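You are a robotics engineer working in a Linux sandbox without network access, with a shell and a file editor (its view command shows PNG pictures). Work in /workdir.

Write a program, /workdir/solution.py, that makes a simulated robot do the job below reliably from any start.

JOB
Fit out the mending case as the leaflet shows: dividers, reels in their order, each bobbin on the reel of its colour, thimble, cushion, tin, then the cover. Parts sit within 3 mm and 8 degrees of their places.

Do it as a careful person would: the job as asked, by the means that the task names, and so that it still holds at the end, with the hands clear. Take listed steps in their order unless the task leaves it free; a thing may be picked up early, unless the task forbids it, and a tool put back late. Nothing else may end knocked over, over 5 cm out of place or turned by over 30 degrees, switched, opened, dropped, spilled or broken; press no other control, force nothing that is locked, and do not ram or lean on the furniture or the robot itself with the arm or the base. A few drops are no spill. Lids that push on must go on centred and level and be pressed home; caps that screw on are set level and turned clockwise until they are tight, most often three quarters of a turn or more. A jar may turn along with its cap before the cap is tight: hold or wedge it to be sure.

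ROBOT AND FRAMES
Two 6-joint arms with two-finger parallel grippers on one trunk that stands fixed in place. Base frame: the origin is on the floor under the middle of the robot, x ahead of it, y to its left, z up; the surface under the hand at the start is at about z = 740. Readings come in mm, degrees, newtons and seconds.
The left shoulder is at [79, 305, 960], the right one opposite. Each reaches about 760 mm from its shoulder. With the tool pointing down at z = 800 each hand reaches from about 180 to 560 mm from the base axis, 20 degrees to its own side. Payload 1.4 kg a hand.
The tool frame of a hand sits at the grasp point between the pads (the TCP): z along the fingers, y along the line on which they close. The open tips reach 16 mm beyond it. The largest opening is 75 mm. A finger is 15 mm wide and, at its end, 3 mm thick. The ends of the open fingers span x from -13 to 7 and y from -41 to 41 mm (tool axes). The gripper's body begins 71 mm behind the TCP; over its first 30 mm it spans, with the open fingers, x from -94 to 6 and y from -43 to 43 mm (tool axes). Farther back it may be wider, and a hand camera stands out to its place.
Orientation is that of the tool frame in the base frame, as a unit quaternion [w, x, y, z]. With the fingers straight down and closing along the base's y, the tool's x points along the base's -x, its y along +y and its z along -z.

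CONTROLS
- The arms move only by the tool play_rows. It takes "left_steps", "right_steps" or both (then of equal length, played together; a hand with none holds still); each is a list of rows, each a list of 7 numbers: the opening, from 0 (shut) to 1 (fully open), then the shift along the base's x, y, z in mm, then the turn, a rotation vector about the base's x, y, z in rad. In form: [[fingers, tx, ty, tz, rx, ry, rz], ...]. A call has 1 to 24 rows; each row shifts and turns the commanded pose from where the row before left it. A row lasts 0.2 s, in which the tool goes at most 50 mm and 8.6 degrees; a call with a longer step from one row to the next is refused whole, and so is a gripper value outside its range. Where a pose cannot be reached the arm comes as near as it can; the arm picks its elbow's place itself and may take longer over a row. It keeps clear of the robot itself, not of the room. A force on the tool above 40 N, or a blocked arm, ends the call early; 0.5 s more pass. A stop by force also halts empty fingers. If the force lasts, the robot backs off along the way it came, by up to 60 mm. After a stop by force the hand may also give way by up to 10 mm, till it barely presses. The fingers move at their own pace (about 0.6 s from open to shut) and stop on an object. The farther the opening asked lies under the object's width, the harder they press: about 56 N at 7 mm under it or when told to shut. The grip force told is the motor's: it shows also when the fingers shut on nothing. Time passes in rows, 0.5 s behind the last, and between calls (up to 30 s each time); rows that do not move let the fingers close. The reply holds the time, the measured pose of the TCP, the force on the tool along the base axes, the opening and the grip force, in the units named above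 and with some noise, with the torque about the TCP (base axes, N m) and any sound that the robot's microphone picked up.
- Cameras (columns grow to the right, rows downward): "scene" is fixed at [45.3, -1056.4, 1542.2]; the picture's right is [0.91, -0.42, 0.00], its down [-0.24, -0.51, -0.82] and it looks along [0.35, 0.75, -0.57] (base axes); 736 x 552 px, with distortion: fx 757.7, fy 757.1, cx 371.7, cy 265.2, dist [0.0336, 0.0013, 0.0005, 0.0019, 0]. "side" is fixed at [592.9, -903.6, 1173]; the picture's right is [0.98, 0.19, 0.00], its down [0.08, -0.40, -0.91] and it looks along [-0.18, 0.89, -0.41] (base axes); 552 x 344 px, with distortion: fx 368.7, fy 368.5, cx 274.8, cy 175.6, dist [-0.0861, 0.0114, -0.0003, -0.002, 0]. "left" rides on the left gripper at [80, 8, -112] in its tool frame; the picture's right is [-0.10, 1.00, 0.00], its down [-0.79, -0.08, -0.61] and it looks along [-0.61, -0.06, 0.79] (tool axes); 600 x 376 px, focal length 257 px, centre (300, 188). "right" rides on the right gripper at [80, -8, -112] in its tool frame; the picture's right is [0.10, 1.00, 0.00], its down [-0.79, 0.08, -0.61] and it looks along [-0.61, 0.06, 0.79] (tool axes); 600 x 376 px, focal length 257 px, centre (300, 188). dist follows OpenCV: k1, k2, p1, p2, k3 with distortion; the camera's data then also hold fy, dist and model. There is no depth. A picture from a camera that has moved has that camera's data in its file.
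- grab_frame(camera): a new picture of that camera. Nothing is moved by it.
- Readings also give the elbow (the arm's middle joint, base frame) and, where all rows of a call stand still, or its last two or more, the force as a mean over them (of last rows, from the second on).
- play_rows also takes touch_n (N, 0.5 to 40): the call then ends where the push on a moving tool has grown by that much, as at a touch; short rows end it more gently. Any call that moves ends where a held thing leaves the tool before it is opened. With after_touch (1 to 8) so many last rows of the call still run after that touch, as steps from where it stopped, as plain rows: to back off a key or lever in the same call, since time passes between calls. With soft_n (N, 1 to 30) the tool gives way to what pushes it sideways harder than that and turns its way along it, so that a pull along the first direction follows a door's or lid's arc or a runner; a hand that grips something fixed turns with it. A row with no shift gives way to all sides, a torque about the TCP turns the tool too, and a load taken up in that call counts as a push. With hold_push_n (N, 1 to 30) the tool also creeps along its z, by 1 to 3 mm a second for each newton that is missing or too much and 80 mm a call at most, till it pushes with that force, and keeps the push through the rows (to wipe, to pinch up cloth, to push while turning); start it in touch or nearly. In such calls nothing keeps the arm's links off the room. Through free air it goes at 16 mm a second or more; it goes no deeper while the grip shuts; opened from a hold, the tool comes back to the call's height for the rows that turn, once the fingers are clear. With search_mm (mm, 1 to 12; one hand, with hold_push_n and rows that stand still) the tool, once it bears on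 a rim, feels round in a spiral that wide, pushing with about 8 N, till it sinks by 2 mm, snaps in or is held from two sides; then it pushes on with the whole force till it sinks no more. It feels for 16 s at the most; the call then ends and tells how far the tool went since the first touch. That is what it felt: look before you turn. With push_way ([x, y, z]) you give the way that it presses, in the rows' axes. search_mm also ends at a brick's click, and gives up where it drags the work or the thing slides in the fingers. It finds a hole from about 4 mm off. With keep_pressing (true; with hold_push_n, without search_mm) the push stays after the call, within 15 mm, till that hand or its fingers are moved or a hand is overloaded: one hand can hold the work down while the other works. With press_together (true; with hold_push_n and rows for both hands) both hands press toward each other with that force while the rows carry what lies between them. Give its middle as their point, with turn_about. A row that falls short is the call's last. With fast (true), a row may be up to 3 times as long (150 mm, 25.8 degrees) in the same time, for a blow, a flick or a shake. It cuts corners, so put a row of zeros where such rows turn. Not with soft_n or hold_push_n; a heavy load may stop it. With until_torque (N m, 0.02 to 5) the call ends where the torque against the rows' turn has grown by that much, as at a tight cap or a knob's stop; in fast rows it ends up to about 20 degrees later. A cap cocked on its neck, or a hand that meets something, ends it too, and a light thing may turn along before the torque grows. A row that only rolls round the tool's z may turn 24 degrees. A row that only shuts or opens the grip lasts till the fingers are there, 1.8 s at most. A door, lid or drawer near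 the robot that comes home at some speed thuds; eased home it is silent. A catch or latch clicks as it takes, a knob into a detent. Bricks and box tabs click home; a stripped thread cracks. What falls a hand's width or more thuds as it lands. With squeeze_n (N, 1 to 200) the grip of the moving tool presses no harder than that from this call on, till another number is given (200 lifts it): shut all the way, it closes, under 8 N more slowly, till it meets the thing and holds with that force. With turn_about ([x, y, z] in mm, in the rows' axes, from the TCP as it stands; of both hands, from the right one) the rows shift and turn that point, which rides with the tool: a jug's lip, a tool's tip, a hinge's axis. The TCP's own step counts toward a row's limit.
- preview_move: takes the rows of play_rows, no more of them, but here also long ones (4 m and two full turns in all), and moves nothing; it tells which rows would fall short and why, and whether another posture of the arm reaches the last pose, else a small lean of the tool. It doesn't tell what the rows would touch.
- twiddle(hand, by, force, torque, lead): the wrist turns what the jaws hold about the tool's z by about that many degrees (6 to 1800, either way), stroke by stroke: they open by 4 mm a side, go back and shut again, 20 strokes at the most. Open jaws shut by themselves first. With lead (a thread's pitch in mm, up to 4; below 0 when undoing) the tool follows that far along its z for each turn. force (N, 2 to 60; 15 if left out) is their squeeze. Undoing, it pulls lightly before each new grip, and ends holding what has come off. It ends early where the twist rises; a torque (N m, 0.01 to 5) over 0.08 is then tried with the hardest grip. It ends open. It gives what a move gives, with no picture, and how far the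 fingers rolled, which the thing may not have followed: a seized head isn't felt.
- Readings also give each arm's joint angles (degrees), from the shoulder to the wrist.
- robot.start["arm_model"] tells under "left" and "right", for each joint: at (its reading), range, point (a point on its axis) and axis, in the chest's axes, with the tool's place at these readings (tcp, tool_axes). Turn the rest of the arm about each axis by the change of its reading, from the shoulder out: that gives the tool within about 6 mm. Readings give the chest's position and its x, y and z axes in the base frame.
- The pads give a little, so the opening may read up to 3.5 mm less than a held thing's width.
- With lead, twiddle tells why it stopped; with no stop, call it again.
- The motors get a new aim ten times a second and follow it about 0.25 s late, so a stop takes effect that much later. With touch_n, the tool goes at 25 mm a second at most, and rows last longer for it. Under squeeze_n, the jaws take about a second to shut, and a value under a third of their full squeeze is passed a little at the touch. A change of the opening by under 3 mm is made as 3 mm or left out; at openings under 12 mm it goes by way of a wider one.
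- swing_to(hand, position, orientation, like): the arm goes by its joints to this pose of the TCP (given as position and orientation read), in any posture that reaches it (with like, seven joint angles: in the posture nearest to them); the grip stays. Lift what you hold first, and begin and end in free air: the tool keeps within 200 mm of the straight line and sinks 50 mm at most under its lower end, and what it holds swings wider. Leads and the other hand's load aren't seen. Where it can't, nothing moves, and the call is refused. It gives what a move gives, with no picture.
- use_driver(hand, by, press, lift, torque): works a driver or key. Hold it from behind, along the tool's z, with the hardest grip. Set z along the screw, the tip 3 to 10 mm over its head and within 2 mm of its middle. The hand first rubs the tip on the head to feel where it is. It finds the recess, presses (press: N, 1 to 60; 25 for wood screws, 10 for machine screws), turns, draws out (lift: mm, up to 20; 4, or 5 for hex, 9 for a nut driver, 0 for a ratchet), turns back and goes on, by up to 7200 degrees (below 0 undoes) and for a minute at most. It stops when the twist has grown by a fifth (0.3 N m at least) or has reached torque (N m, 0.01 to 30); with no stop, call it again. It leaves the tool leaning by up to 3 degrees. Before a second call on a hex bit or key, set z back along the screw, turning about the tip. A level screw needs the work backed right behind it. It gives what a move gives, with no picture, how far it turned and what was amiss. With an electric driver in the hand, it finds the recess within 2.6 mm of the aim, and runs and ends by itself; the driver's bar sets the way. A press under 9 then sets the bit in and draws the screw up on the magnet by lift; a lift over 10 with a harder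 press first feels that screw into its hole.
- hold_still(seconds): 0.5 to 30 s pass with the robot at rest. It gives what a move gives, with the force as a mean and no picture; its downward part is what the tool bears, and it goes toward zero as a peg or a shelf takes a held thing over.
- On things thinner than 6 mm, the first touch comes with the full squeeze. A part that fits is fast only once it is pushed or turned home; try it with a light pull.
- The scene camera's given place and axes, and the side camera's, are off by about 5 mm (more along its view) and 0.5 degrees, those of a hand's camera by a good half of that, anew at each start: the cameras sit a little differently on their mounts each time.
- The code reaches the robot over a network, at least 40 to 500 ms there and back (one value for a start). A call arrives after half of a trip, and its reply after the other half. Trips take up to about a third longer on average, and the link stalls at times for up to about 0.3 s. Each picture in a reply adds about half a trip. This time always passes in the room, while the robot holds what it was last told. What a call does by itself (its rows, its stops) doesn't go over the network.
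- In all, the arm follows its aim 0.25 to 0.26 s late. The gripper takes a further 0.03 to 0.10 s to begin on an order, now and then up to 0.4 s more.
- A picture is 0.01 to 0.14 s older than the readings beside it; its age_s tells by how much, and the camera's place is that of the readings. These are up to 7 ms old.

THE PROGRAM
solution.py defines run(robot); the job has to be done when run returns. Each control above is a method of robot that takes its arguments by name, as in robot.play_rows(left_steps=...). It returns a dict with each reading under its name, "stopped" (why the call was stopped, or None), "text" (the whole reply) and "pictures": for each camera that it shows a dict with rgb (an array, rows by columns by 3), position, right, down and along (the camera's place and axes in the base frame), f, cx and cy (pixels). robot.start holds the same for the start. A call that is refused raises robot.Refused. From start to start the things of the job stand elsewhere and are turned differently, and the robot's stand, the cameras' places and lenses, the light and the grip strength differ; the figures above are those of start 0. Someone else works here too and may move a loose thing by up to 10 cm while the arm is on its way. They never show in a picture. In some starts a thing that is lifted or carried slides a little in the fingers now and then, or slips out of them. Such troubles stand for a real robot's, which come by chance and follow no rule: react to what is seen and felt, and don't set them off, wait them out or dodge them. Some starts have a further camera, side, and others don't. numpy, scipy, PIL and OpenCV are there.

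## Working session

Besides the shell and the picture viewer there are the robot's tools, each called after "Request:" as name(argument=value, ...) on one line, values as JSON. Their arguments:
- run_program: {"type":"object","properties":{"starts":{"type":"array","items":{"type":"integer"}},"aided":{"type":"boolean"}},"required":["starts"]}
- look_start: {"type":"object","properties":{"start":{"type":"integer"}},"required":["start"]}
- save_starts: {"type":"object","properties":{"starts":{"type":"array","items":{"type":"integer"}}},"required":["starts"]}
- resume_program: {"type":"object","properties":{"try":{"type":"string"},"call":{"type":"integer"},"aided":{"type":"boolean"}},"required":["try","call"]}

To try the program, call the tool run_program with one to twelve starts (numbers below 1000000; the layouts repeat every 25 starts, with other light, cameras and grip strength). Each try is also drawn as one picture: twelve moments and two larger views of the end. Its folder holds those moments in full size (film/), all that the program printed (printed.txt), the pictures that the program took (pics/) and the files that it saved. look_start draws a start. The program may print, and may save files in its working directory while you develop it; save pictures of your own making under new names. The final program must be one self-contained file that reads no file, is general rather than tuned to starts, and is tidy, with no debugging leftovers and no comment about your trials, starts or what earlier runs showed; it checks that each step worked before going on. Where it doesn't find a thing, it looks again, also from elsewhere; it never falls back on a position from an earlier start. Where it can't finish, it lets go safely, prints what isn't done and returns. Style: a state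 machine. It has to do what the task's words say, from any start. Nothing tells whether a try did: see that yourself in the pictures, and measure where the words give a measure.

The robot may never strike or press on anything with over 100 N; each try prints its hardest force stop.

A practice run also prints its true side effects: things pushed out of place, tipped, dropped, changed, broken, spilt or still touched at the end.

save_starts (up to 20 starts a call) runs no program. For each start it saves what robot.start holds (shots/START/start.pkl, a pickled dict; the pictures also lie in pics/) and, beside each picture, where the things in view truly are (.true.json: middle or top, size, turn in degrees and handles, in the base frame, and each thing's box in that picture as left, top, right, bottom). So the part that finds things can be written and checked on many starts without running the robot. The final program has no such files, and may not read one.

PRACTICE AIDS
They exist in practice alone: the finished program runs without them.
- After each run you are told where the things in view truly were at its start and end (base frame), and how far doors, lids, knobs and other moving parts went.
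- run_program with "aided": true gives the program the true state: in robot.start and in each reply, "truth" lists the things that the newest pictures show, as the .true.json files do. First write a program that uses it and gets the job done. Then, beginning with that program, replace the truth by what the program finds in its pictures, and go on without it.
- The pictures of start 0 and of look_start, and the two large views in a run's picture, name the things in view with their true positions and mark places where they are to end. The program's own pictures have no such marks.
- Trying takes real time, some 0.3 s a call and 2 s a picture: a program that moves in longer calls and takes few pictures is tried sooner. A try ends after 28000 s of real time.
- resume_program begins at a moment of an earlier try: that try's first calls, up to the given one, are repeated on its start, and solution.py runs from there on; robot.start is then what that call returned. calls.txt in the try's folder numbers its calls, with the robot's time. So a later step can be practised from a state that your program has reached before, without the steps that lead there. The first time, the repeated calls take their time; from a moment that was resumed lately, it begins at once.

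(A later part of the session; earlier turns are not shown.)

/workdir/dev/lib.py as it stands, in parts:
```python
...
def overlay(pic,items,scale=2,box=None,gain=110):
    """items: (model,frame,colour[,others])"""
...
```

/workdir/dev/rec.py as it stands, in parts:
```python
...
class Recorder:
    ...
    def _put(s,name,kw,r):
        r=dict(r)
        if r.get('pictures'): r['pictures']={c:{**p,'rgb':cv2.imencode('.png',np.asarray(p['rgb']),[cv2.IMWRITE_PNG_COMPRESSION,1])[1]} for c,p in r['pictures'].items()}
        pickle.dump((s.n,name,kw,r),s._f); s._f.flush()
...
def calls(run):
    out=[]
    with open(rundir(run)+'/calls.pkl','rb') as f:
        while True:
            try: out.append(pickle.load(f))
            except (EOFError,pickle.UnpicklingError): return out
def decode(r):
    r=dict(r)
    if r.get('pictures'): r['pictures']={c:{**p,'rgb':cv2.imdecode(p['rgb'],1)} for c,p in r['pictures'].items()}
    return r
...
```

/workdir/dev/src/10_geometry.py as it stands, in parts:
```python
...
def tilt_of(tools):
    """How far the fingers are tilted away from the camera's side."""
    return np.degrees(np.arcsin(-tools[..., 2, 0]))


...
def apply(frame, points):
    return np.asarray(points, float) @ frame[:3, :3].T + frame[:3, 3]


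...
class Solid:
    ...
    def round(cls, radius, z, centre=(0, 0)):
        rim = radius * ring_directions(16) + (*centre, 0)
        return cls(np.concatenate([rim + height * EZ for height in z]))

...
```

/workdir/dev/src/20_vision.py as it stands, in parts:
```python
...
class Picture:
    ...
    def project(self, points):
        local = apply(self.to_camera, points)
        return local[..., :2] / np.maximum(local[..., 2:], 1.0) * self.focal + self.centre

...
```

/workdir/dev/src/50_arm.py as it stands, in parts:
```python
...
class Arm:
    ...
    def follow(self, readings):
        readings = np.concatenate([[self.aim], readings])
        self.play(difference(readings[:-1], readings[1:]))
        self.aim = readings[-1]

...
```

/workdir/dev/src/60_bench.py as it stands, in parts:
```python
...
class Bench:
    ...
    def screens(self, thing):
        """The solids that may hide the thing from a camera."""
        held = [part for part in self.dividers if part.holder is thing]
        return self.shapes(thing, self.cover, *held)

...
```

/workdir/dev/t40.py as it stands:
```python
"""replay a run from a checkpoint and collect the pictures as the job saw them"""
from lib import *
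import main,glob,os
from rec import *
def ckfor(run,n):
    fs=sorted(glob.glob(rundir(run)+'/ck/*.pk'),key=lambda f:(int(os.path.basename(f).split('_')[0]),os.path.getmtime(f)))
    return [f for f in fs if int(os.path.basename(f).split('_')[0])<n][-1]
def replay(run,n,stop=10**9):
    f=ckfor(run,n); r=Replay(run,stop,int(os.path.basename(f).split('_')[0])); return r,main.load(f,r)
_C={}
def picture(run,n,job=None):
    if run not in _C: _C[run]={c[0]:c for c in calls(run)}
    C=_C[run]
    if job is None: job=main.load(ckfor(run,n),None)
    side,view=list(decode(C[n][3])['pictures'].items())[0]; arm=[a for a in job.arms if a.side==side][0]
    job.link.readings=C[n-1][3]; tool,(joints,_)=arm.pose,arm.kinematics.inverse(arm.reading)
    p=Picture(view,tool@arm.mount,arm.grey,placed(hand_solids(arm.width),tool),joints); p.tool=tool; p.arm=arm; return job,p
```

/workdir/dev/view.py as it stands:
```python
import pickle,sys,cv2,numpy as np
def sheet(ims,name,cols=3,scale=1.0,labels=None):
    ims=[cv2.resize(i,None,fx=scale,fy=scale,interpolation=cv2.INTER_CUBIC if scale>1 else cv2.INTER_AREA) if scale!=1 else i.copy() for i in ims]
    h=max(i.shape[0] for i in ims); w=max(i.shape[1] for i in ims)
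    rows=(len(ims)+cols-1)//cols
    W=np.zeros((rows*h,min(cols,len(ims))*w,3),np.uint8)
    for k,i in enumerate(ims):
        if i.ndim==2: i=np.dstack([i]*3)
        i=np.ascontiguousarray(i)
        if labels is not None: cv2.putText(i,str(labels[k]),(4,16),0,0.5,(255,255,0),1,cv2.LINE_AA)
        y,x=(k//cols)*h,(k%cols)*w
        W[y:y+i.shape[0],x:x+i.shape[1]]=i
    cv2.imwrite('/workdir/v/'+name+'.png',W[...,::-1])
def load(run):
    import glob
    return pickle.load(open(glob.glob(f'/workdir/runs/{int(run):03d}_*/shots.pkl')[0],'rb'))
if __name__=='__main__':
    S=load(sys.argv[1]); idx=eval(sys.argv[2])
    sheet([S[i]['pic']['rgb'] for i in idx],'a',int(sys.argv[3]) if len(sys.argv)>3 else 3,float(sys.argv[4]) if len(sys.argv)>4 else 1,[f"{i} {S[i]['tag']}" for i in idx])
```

View /workdir/runs/020_start2/film.png

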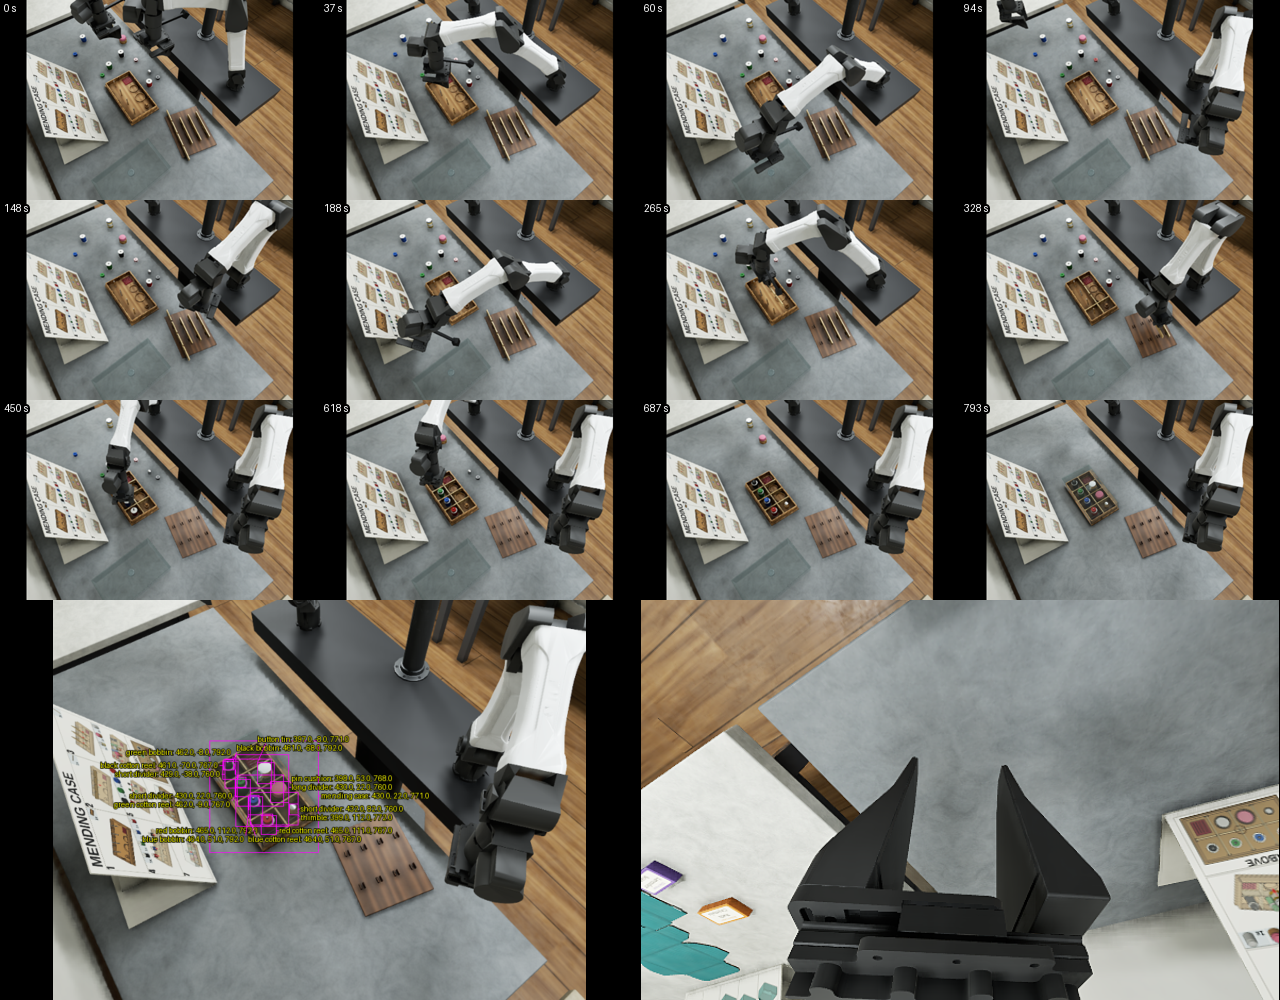

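```bash
cd /workdir/dev; cat > pp.py <<'EOF'
"""pp.py 'run:n,n run:n' cols scale box"""
import sys,cv2
from view import sheet
from rec import *
box=eval(sys.argv[4]) if len(sys.argv)>4 else (0,0,600,290); ims=[];lab=[]
for w in sys.argv[1].split():
    r,ns=w.split(':'); C={c[0]:c for c in calls(r.replace('s','_start').zfill(10+len(r.split('s')[1])-1))}
    for n in map(int,ns.split(',')):
        while not C[n][3].get('pictures'): n+=1
        ims.append(list(decode(C[n][3])['pictures'].values())[0]['rgb'][box[1]:box[3],box[0]:box[2]]); lab.append(f'{r}:{n}')
sheet(ims,'a',int(sys.argv[2]),float(sys.argv[3]),lab)
EOF
python pp.py "20s0:206,227,231,234 20s7:215,223,227,257 20s9:303,310,314,327 20s4:294,303,307,318" 4 1.5 "(170,0,430,230)"
```

```text
(no output)
```

View /workdir/v/a.png

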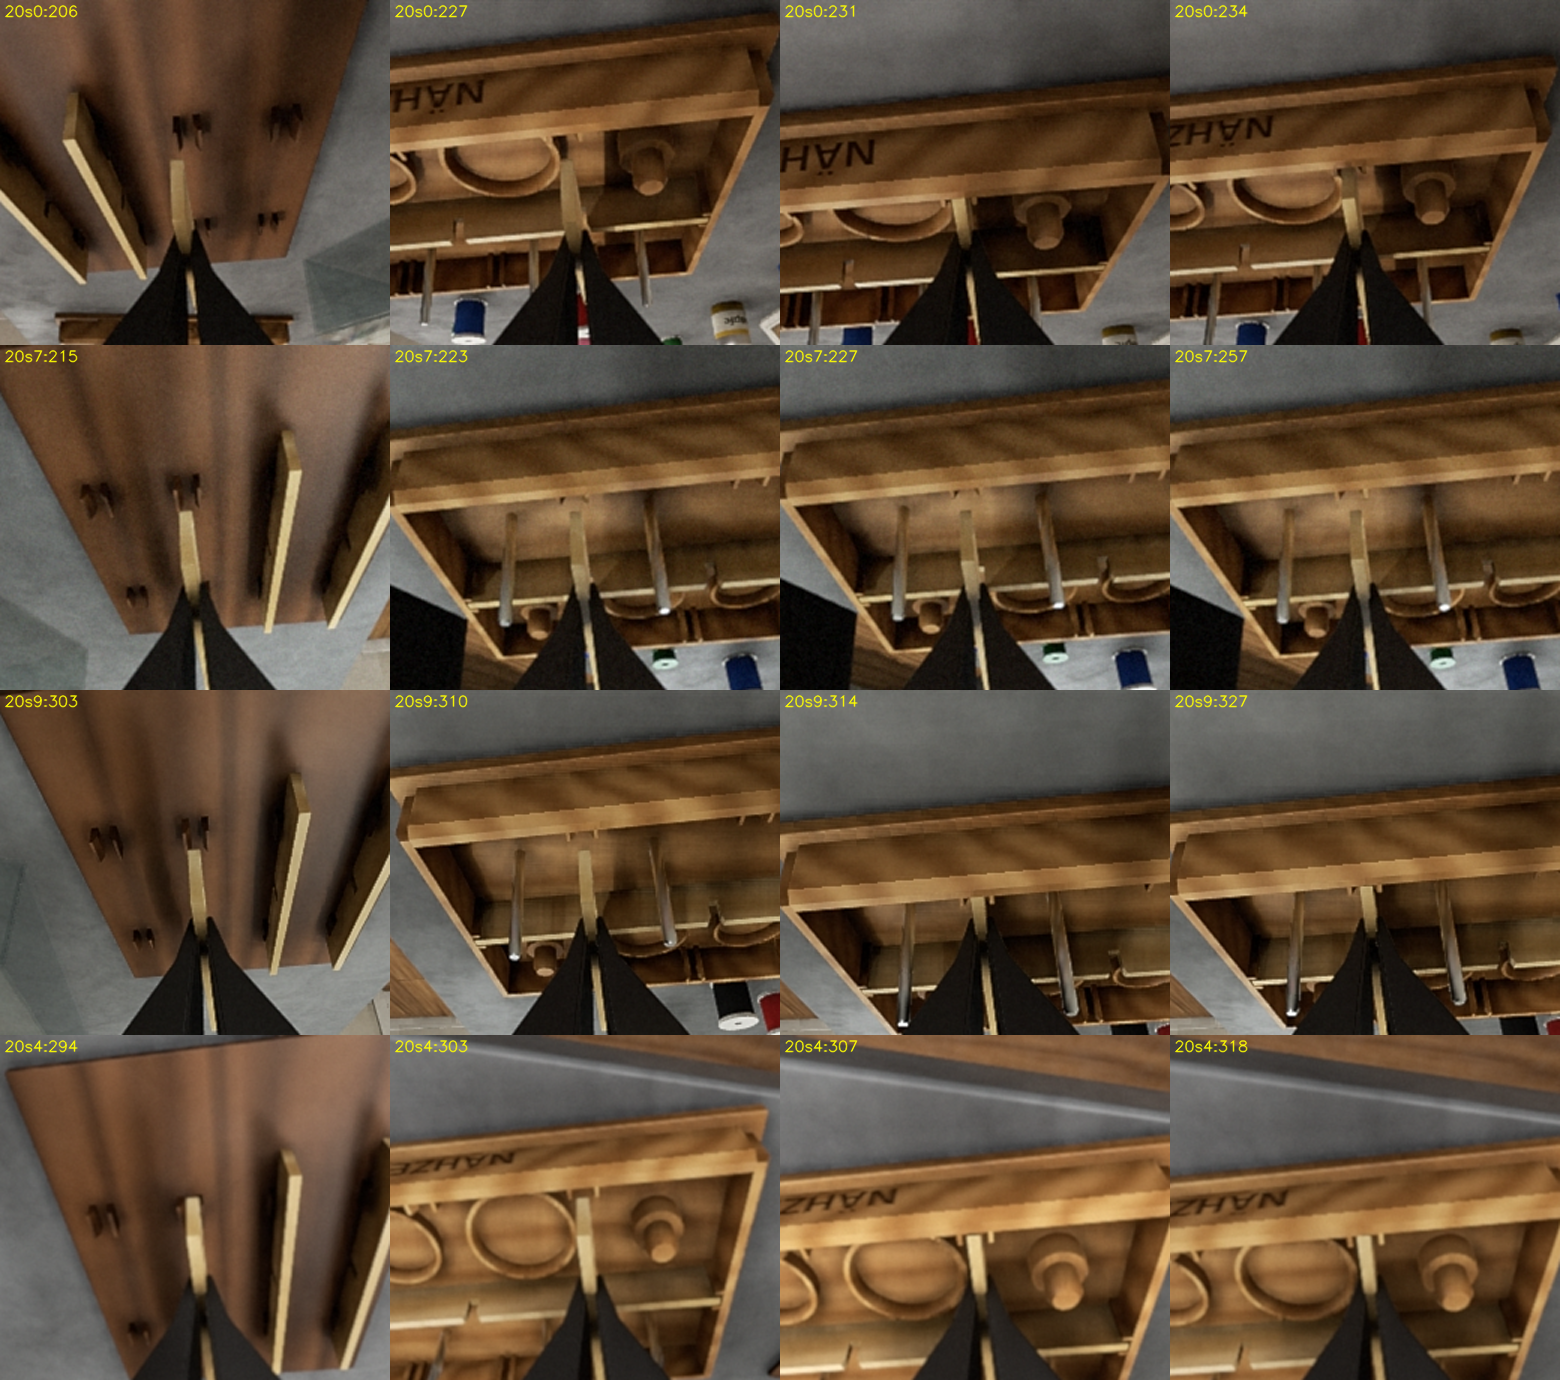

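```bash
cd /workdir/dev; grep -n -A3 "STATE CHECK" ../runs/020_start9/log.txt | sed -n 6,16p | cut -c1-110;  grep -A4 "STATE CHECK" ../runs/020_start8/log.txt | sed -n 12,18p| cut -c1-110; grep -A4 "STATE CHECK" ../runs/020_start0/log.txt | sed -n 7,12p| cut -c1-110; grep "STATE PICK" ../runs/020_start8/log.txt | tail -13 | cut -c1-60| head -3;  grep "STATE PICK" ../runs/020_start0/log.txt | sed -n 9,14p | cut -c1-60
```

```text
624:793 STATE CHECK  t=827 cpu=61
625-795    fit case 3 0.86 483 [-0.1  0.2  0.3  0.1 -1.   0.9]
626-795    fit short divider 1 3 0.88 62 [-0.1  0.1  0.3  0.   0.1  0.3]
627-795 PRINT in place: short divider 1
--
613 STATE CHECK  t=838 cpu=51
615    fit case 3 0.82 536 [-0.2  0.4 -0.2 -0.6 -1.1  1.4]
615    fit short divider 2 3 0.94 63 [-0.1  0.   0.4 -0.   0.3  0.3]
615 PRINT in place: short divider 2
615 STATE PLAN  t=840 cpu=52
--
882 STATE CHECK  t=841 cpu=55
884    fit case 3 0.87 499 [ 0.1  0.  -0.2 -1.6  1.4  1.3]
884    fit short divider 1 3 0.93 58 [-0.2  0.1  0.2  0.   0.4  0.3]
884 PRINT in place: short divider 1
884 STATE PLAN  t=842 cpu=55
--
754 STATE PICK black reel left tilt 30 cost 37 from [542. -5
791 STATE PICK red bobbin right tilt 15 cost 35 from [ 380. 
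821 STATE PICK blue bobbin right tilt 15 cost 36 from [ 461.
704 STATE PICK short divider 1 left tilt 28 cost 32 from [52
787 STATE PICK short divider 1 left tilt 27 cost 30 from [52
884 STATE PICK short divider 2 left tilt 15 cost 83 from [41
917 STATE PICK short divider 3 left tilt 10 cost 82 from [37
953 STATE PICK red reel right tilt 25 cost 27 from [ 519. -1
993 STATE PICK blue reel right tilt 15 cost 18 from [ 411. -
```

```bash
cd /workdir/dev; python pp.py "20s9:789,792,795 20s8:608,612,615 20s0:878,881,884" 3 1.45 "(120,0,480,260)"; grep -B22 "^793 STATE CHECK" ../runs/020_start9/log.txt | grep -v "fit case" | cut -c1-110;
```

```text
766    fit short divider 1 3 0.75 12 [ 0.  -0.   0.1  0.   0.1 -0. ]
766   sight 1.0 [ 0.2 -0.1  0.2 -0.6  0.6 49.6] F [-0.3  0.7  0.5] w 3.0
771    fit short divider 1 3 0.81 13 [ 0.  -0.  -0.   0.  -0.1 -0. ]
771   sight 1.1 [ 0.1 -0.1  0.2 -0.   0.9 28.8] F [-1.9  1.7 -0.5] w 3.0
775    fit short divider 1 3 0.81 13 [ 0.  -0.  -0.   0.1 -0.  -0. ]
775   sight 1.7 [-0.3 -0.1 -0.1  1.6 -0.3  2.2] F [-2.1  2.5 16.1] w 3.0
775   lower False [-0.3 -0.1 -0.1  1.6 -0.3  2.2] F [-2.1  2.5 16.1]
778    fit short divider 1 3 0.69 11 [ 0. -0. -0.  0.  0. -0.]
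778   sight 1.0 [-0.6  0.  -0.2  0.8 -0.4 27.3] F [-0.7  0.2 -0.8] w 3.0
782    fit short divider 1 3 0.81 13 [ 0. -0. -0.  0.  0. -0.]
782   sight 2.4 [-0.2  0.3  0.1 -1.   2.1 28.5] F [ 1.1  0.  -0.9] w 3.0
785    fit short divider 1 3 0.81 13 [-0.  0.  0. -0.  0.  0.]
785   sight 0.8 [-0.2  0.2  0.   0.   0.8 28.6] F [ 1.3 -0.8 -2.2] w 3.0
789    fit short divider 1 3 0.88 14 [ 0.  -0.   0.   0.  -0.1 -0.1]
789   sight 0.6 [-0.3  0.2 -0.   0.6 -0.2  1.9] F [-1.4  0.9 11.2] w 3.0
789   lower True [-0.3  0.2 -0.   0.6 -0.2  1.9] F [-1.4  0.9 11.2]
793 STATE CHECK  t=827 cpu=61
```

View /workdir/v/a.png

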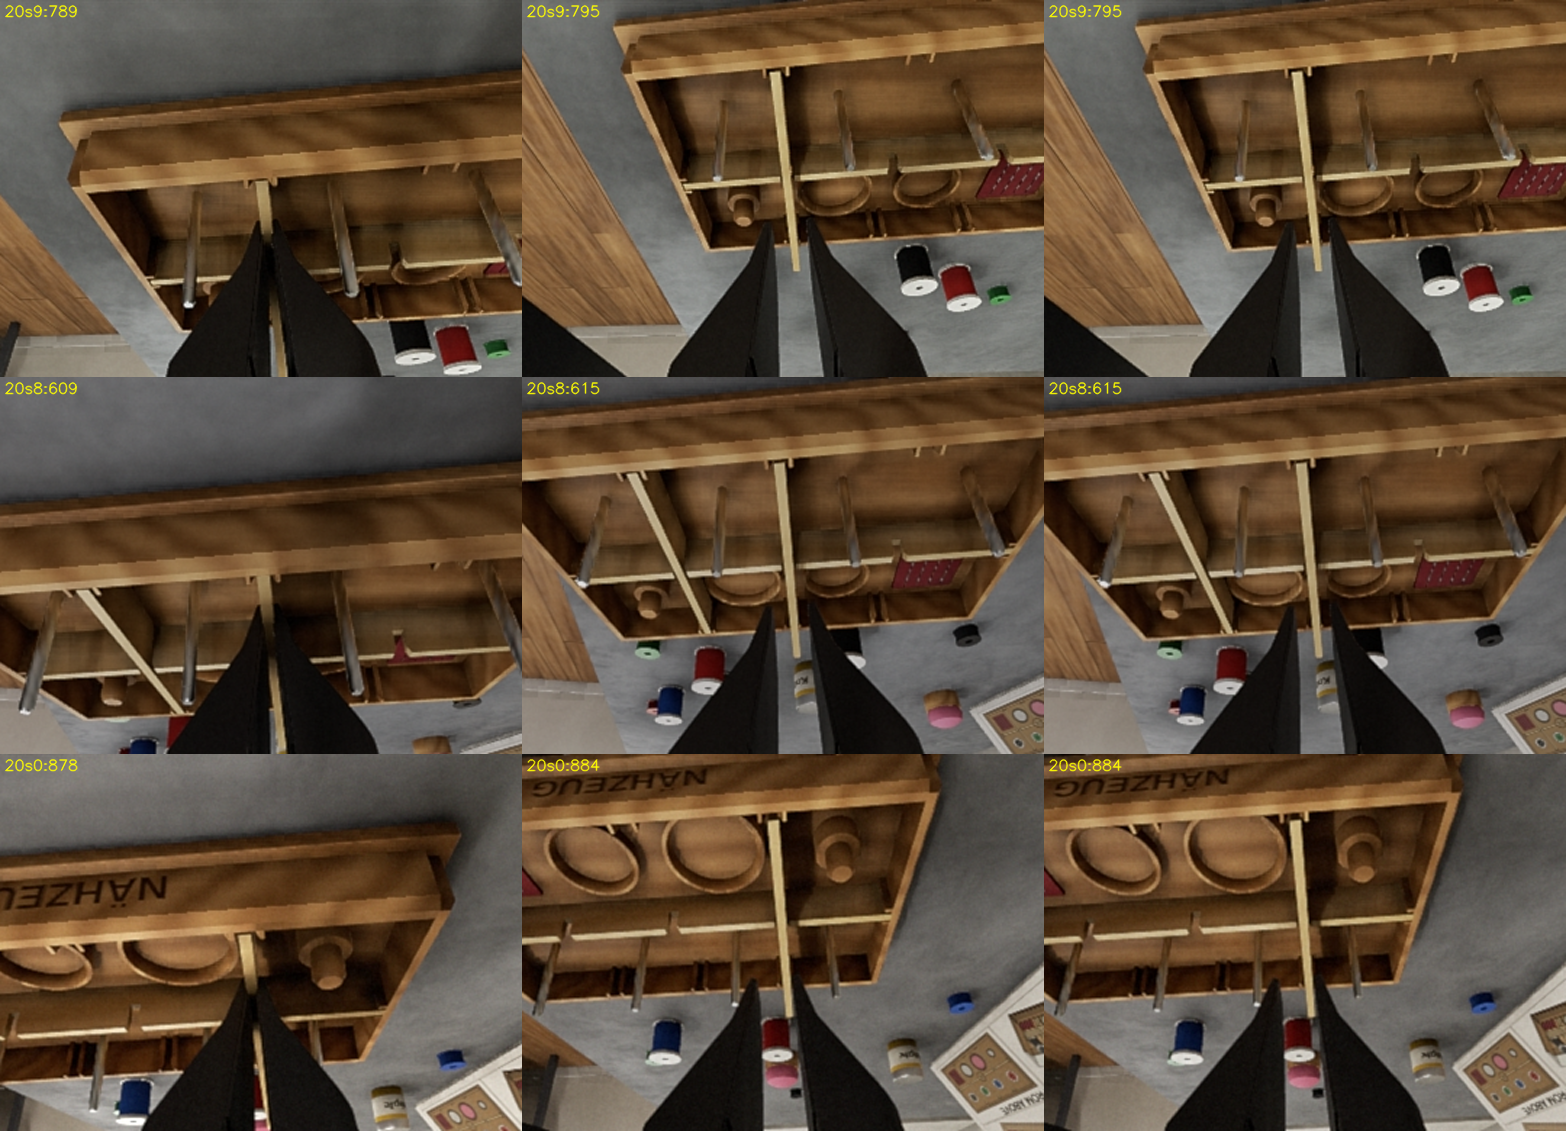

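```bash
cd /workdir/dev; cat >> t40.py <<'EOF'
def traced(run,n0,n1):
    """replay from the checkpoint before n0 with the old sources' logic; yields nothing, use hooks"""
EOF
cat > t43.py <<'EOF'
from t40 import *
ims=[]
wire=np.concatenate([np.linspace(a,b,n) for a,b,n in [((-63.7,y,0),(-63.7,y,24),9) for y in (-2.25,2.25)]+[((-63.7,-2.25,z),(-63.7,2.25,z),3) for z in (0,24)]+[((63.7,-2.25,z),(63.7,2.25,z),3) for z in (24,)]+[((-63.7,y,24),(63.7,y,24),30) for y in (-2.25,2.25)]])
for run,ns in (('020_start9',(293,296,307,310)),('020_start4',(285,288,297,303)),('020_start0',(197,200,209,215))):
    for i,n in enumerate(ns):
        job,p=picture(run,n); part=job.move.part
        if i<2: part.put(job.move.source,part.holder); part.follow(p,job.bench.screens(part))
        u=p.project(apply(part.pose,(-63.7,0,12))); ims.append(overlay(p,[(wire,part.pose,(255,0,0))],5,(u[0]-38,max(0,u[1]-45),u[0]+38,max(0,u[1]-45)+90),gain=90))
sheet(ims,'a',4,1)
EOF
python t43.py
```

```text
(no output)
```

View /workdir/v/a.png

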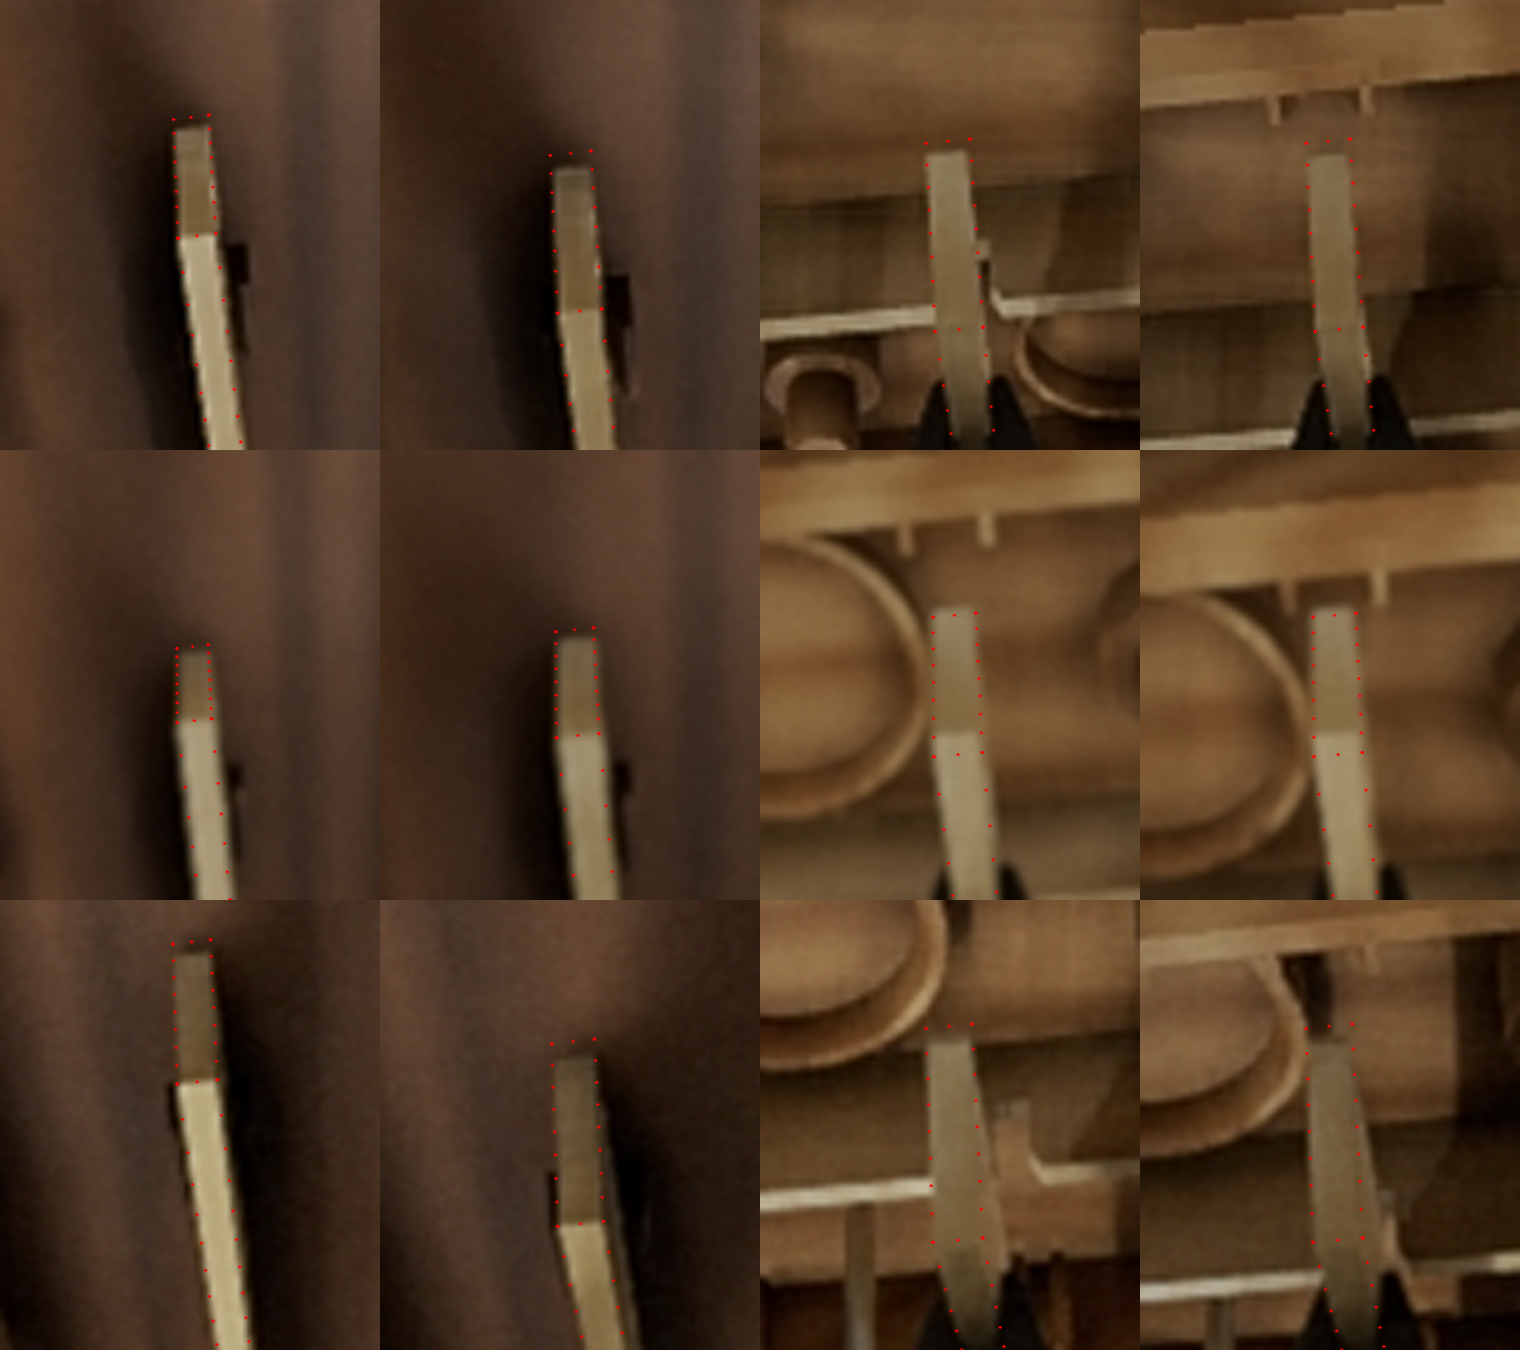

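```bash
cd /workdir/runs; awk '$1>=196 && $1<=256' 020_start6/log.txt | cut -c1-125 | head -60; echo; awk '$1>=196 && $1<=240' 020_start1/log.txt | cut -c1-125 | head -24
```

```text
199    fit short divider 1 3 0.71 10 [-0.  -0.  -0.1 -0.2 -0.1  0. ]
199 STATE SEAT  t=226 cpu=33
202    fit case 3 0.93 408 [ 0.1  0.4 -0.2 -1.1 -1.  -1.2]
202    fit short divider 1 3 0.57 8 [ 0.  -0.  -0.1  0.  -0.1  0. ]
202   sight 1.4 [ 0.3  0.2  0.5 -1.2 -0.2 48.3] F [ 0.9 -0.3  1.4] w 3.0
207    fit case 3 0.93 384 [ 0.1  0.4 -0.   0.1  0.3 -1.5]
207    fit short divider 1 3 0.64 9 [ 0.  -0.  -0.1  0.  -0.1  0. ]
207   sight 0.9 [ 0.2 -0.  -0.2  0.8 -0.1 30. ] F [-1.4  0.   0.1] w 3.0
211    fit case 3 0.90 305 [ 0.   0.6  0.  -0.8  0.4 -3.8]
211    fit short divider 1 3 0.86 12 [ 0.  -0.  -0.   0.  -0.  -0.1]
211   sight 1.2 [-0.6  0.4 -0.2 -1.1 -0.3  2.1] F [-2.6  3.  16.1] w 3.0
211   lower False [-0.6  0.4 -0.2 -1.1 -0.3  2.1] F [-2.6  3.  16.1]
214    fit case 3 0.94 395 [ 0.   0.4  0.1  1.8  0.4 -1.1]
214    fit short divider 1 3 0.71 10 [ 0.  -0.  -0.1  0.  -0.1 -0. ]
214   sight 1.8 [-0.9  0.5 -0.7 -1.2 -0.4 31.9] F [-1.5  0.3 -0.2] w 3.0
218    fit case 3 0.95 392 [ 0.   0.4 -0.1 -1.1 -1.3 -1.1]
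218    fit short divider 1 3 0.71 10 [ 0.  -0.  -0.1  0.  -0.  -0. ]
218   sight 1.3 [-0.2  0.  -0.2 -1.2  0.2 29. ] F [ 1.   0.9 -0.5] w 3.0
222    fit case 3 0.22 78 [-0.3 -0.3  0.7  0.5 -1.6 -1.7]
222    fit case 5 0.91 328 [ 0.3  0.5  0.  -1.2  0.6 -4.7]
222    fit short divider 1 3 0.64 9 [ 0.  -0.   0.   0.   0.1 -0.1]
222   sight 1.4 [-0.6 -0.1  0.2  1.3  0.5  6.1] F [-2.   3.2 22.3] w 3.0
222   lower False [-0.6 -0.1  0.2  1.3  0.5  6.1] F [-2.   3.2 22.3]
225    fit case 3 0.90 368 [ 0.3  0.4 -0.1  1.4 -0.5 -0.6]
225    fit short divider 1 3 0.71 10 [ 0.  -0.  -0.1  0.  -0.  -0.1]
225   sight 2.0 [-0.4 -0.3  0.1  1.4 -1.3 27.9] F [ 1.1  0.2 -1.1] w 3.0
229    fit case 3 0.90 371 [ 0.3  0.3  0.2  0.6  0.6 -0.7]
229    fit short divider 1 3 0.71 10 [ 0.  -0.  -0.1  0.  -0.1 -0. ]
229   sight 1.2 [-0.3  0.1 -0.1  0.4 -1.  29.2] F [ 1.7 -0.5 -1.2] w 3.0
233    fit case 3 0.21 73 [-0.2 -0.   0.5  0.6 -1.6 -1.4]
233    fit case 5 0.89 320 [ 0.4  0.6 -0.1 -2.1  0.1 -5.1]
233    fit short divider 1 3 0.64 9 [ 0.  -0.   0.   0.  -0.  -0.1]
233   sight 1.3 [-0.  -0.3 -0.   1.1  0.5  6.1] F [-3.3  4.4 23.8] w 3.0
233   lower False [-0.  -0.3 -0.   1.1  0.5  6.1] F [-3.3  4.4 23.8]
236    fit case 3 0.87 356 [ 0.3  0.4  0.   2.  -0.  -0.6]
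236    fit short divider 1 3 0.64 9 [ 0.  -0.  -0.1  0.  -0.  -0. ]
236   sight 2.9 [ 0.  -0.2 -0.1  1.5 -2.4 25.3] F [ 0.9 -0.4 -1.1] w 3.0
240    fit case 3 0.89 364 [ 0.2  0.3  0.1  0.9  1.  -0.5]
240    fit short divider 1 3 0.64 9 [ 0.  -0.  -0.2  0.  -0.1 -0. ]
240   sight 1.4 [ 0.   0.2 -0.3  0.7 -0.8 28.6] F [-0.5  0.5 -1.4] w 3.0
243    fit case 3 0.89 367 [ 0.2  0.5 -0.   0.  -0.3 -1.2]
243    fit short divider 1 3 0.64 9 [ 0.  -0.  -0.1  0.  -0.1 -0. ]
243   sight 0.9 [ 0.3  0.  -0.1 -0.7  0.5 29.4] F [-0.2 -0.1 -0.2] w 3.0
247    fit case 3 0.18 64 [-0.2 -0.3  0.8  0.  -0.6 -1.8]
247    fit case 5 0.85 308 [ 0.7  0.9 -0.4 -3.   0.1 -6.8]
247    fit short divider 1 3 0.71 10 [ 0.  -0.  -0.1  0.  -0.2 -0. ]
247   sight 1.0 [-0.  -0.7  0.5  0.6  0.3  9.4] F [-3.5  4.7 29.2] w 3.0
247   lower False [-0.  -0.7  0.5  0.6  0.3  9.4] F [-3.5  4.7 29.2]
250    fit case 3 0.14 55 [ 0.1  0.8  0.2 -1.4 -1.8  0.4]
250    fit case 5 0.30 112 [ 0.6  1.8  0.  -4.9 -0.6  3.2]
250 PRINT SEAT: the case is not where it was
250 STATE RECOVER  t=277 cpu=36
251 STATE PLAN  t=278 cpu=36
251 STATE SEARCH  t=278 cpu=36

197    fit case 3 0.88 378 [ 0.1  0.1 -0.  -0.3  0.5  0.8]
197    fit short divider 1 3 0.81 13 [-0.  -0.  -0.  -0.1 -0.   0. ]
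197   sight 1.0 [ 0.1 -0.2  0.   0.7  0.6 29.3] F [ 0.6 -0.7 -0.3] w 3.0
201    fit case 3 0.86 307 [ 0.1 -0.1  0.1  1.  -0.4 -0.9]
201    fit short divider 1 3 1.00 16 [-0.   0.   0.1  0.2 -0.   0. ]
201   sight 1.2 [ 0.1 -0.1 -0.1 -0.5 -1.   2. ] F [ 0.9 -0.9 10.5] w 3.0
201   lower True [ 0.1 -0.1 -0.1 -0.5 -1.   2. ] F [ 0.9 -0.9 10.5]
205 STATE CHECK  t=299 cpu=29
207    fit case 3 0.86 472 [ 0.1 -0.2  0.4  0.4 -1.9  0.7]
207    fit short divider 1 3 0.94 62 [ 0.1  0.1 -0.2  0.  -0.2  0.4]
207 PRINT in place: short divider 1
207 STATE PLAN  t=300 cpu=29
207 STATE PICK short divider 2 left tilt 25 cost 60 from [389. 342.] yaw 90 to [0. 0.] yaw -90 seat True t=300 cpu=29
211    fit short divider 2 3 0.96 76 [-0.  -0.   0.1 -0.5  0.2  0.2]
214    fit short divider 2 3 0.90 66 [-0.   0.  -0.1 -1.5  0.2  0. ]
216 PRINT PICK: the left hand was stopped: stopped in row 1 (left hand): the force on the tool passed its limit at 40 N (the 
216 STATE RECOVER  t=314 cpu=29
218 STATE PLAN  t=317 cpu=29
218 STATE PICK short divider 2 left tilt 25 cost 59 from [389. 340.] yaw 89 to [0. 0.] yaw -90 seat True t=317 cpu=29
222    fit short divider 2 3 0.94 74 [-0.   0.   0.   1.4  0.4  0.2]
225    fit short divider 2 3 0.95 69 [-0.   0.  -0.  -0.7 -0.1 -0. ]
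227   hold short divider 2 [-0.  -0.1 -0.1 -0.3  0.1 -0. ] F [-1.2 -0.2  0.7] w 3.0
231    fit short divider 2 3 0.57 8 [-0.  -0.  -0.1  0.   0.1  0. ]
231 STATE SEAT  t=332 cpu=29
```

```bash
cd /workdir/dev; grep -h "STATE PICK short" ../runs/020_start{2,3,5}/log.txt | cut -c1-50; sed -n '/^21[4-7]/p' ../runs/020_start1/calls.txt | cut -c1-250; cat > t43.py <<'EOF'
from t40 import *
ims=[]
wire=np.concatenate([np.linspace(a,b,n) for a,b,n in [((63.7,y,0),(63.7,y,24),9) for y in (-2.25,2.25)]+[((63.7,-2.25,z),(63.7,2.25,z),3) for z in (24,)]+[((0,y,24),(63.7,y,24),10) for y in (-2.25,2.25)]])
for run,ns in (('019_start24',(214,180)),('020_start4',(297,)),('020_start6',(202,214,225)),('020_start9',(307,317)),('020_start0',(209,234))):
    for i,n in enumerate(ns):
        n=min(c[0] for c in calls(run) if c[0]>=n and c[1]=='grab_frame')
        job,p=picture(run,n); part=job.move.part
        ims.append(overlay(p,[(wire,part.pose,(255,0,0))],3,(250,90,350,310),gain=120)); print(run,n,tilt_of(job.move.grip).round(),end='; ')
sheet(ims,'a',5,1)
EOF
python t43.py
```

```text
247 STATE PICK short divider 1 left tilt 10 cost 8
281 STATE PICK short divider 2 left tilt 10 cost 8
311 STATE PICK short divider 3 left tilt 5 cost 83
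133 STATE PICK short divider 1 left tilt 10 cost 7
163 STATE PICK short divider 2 left tilt 10 cost 7
197 STATE PICK short divider 3 left tilt 10 cost 8
270 STATE PICK short divider 1 left tilt 15 cost 7
301 STATE PICK short divider 2 left tilt 15 cost 7
334 STATE PICK short divider 3 left tilt 10 cost 7
214 310.9 s grab_frame
215 312.6 s play_rows
216 313.8 s play_rows
217 315.1 s play_rows
019_start24 214 0.0; 019_start24 180 10.0; 020_start4 297 10.0; 020_start6 202 25.0; 020_start6 214 25.0; 020_start6 225 25.0; 020_start9 307 25.0; 020_start9 317 25.0; 020_start0 209 30.0; 020_start0 234 30.0; 
```

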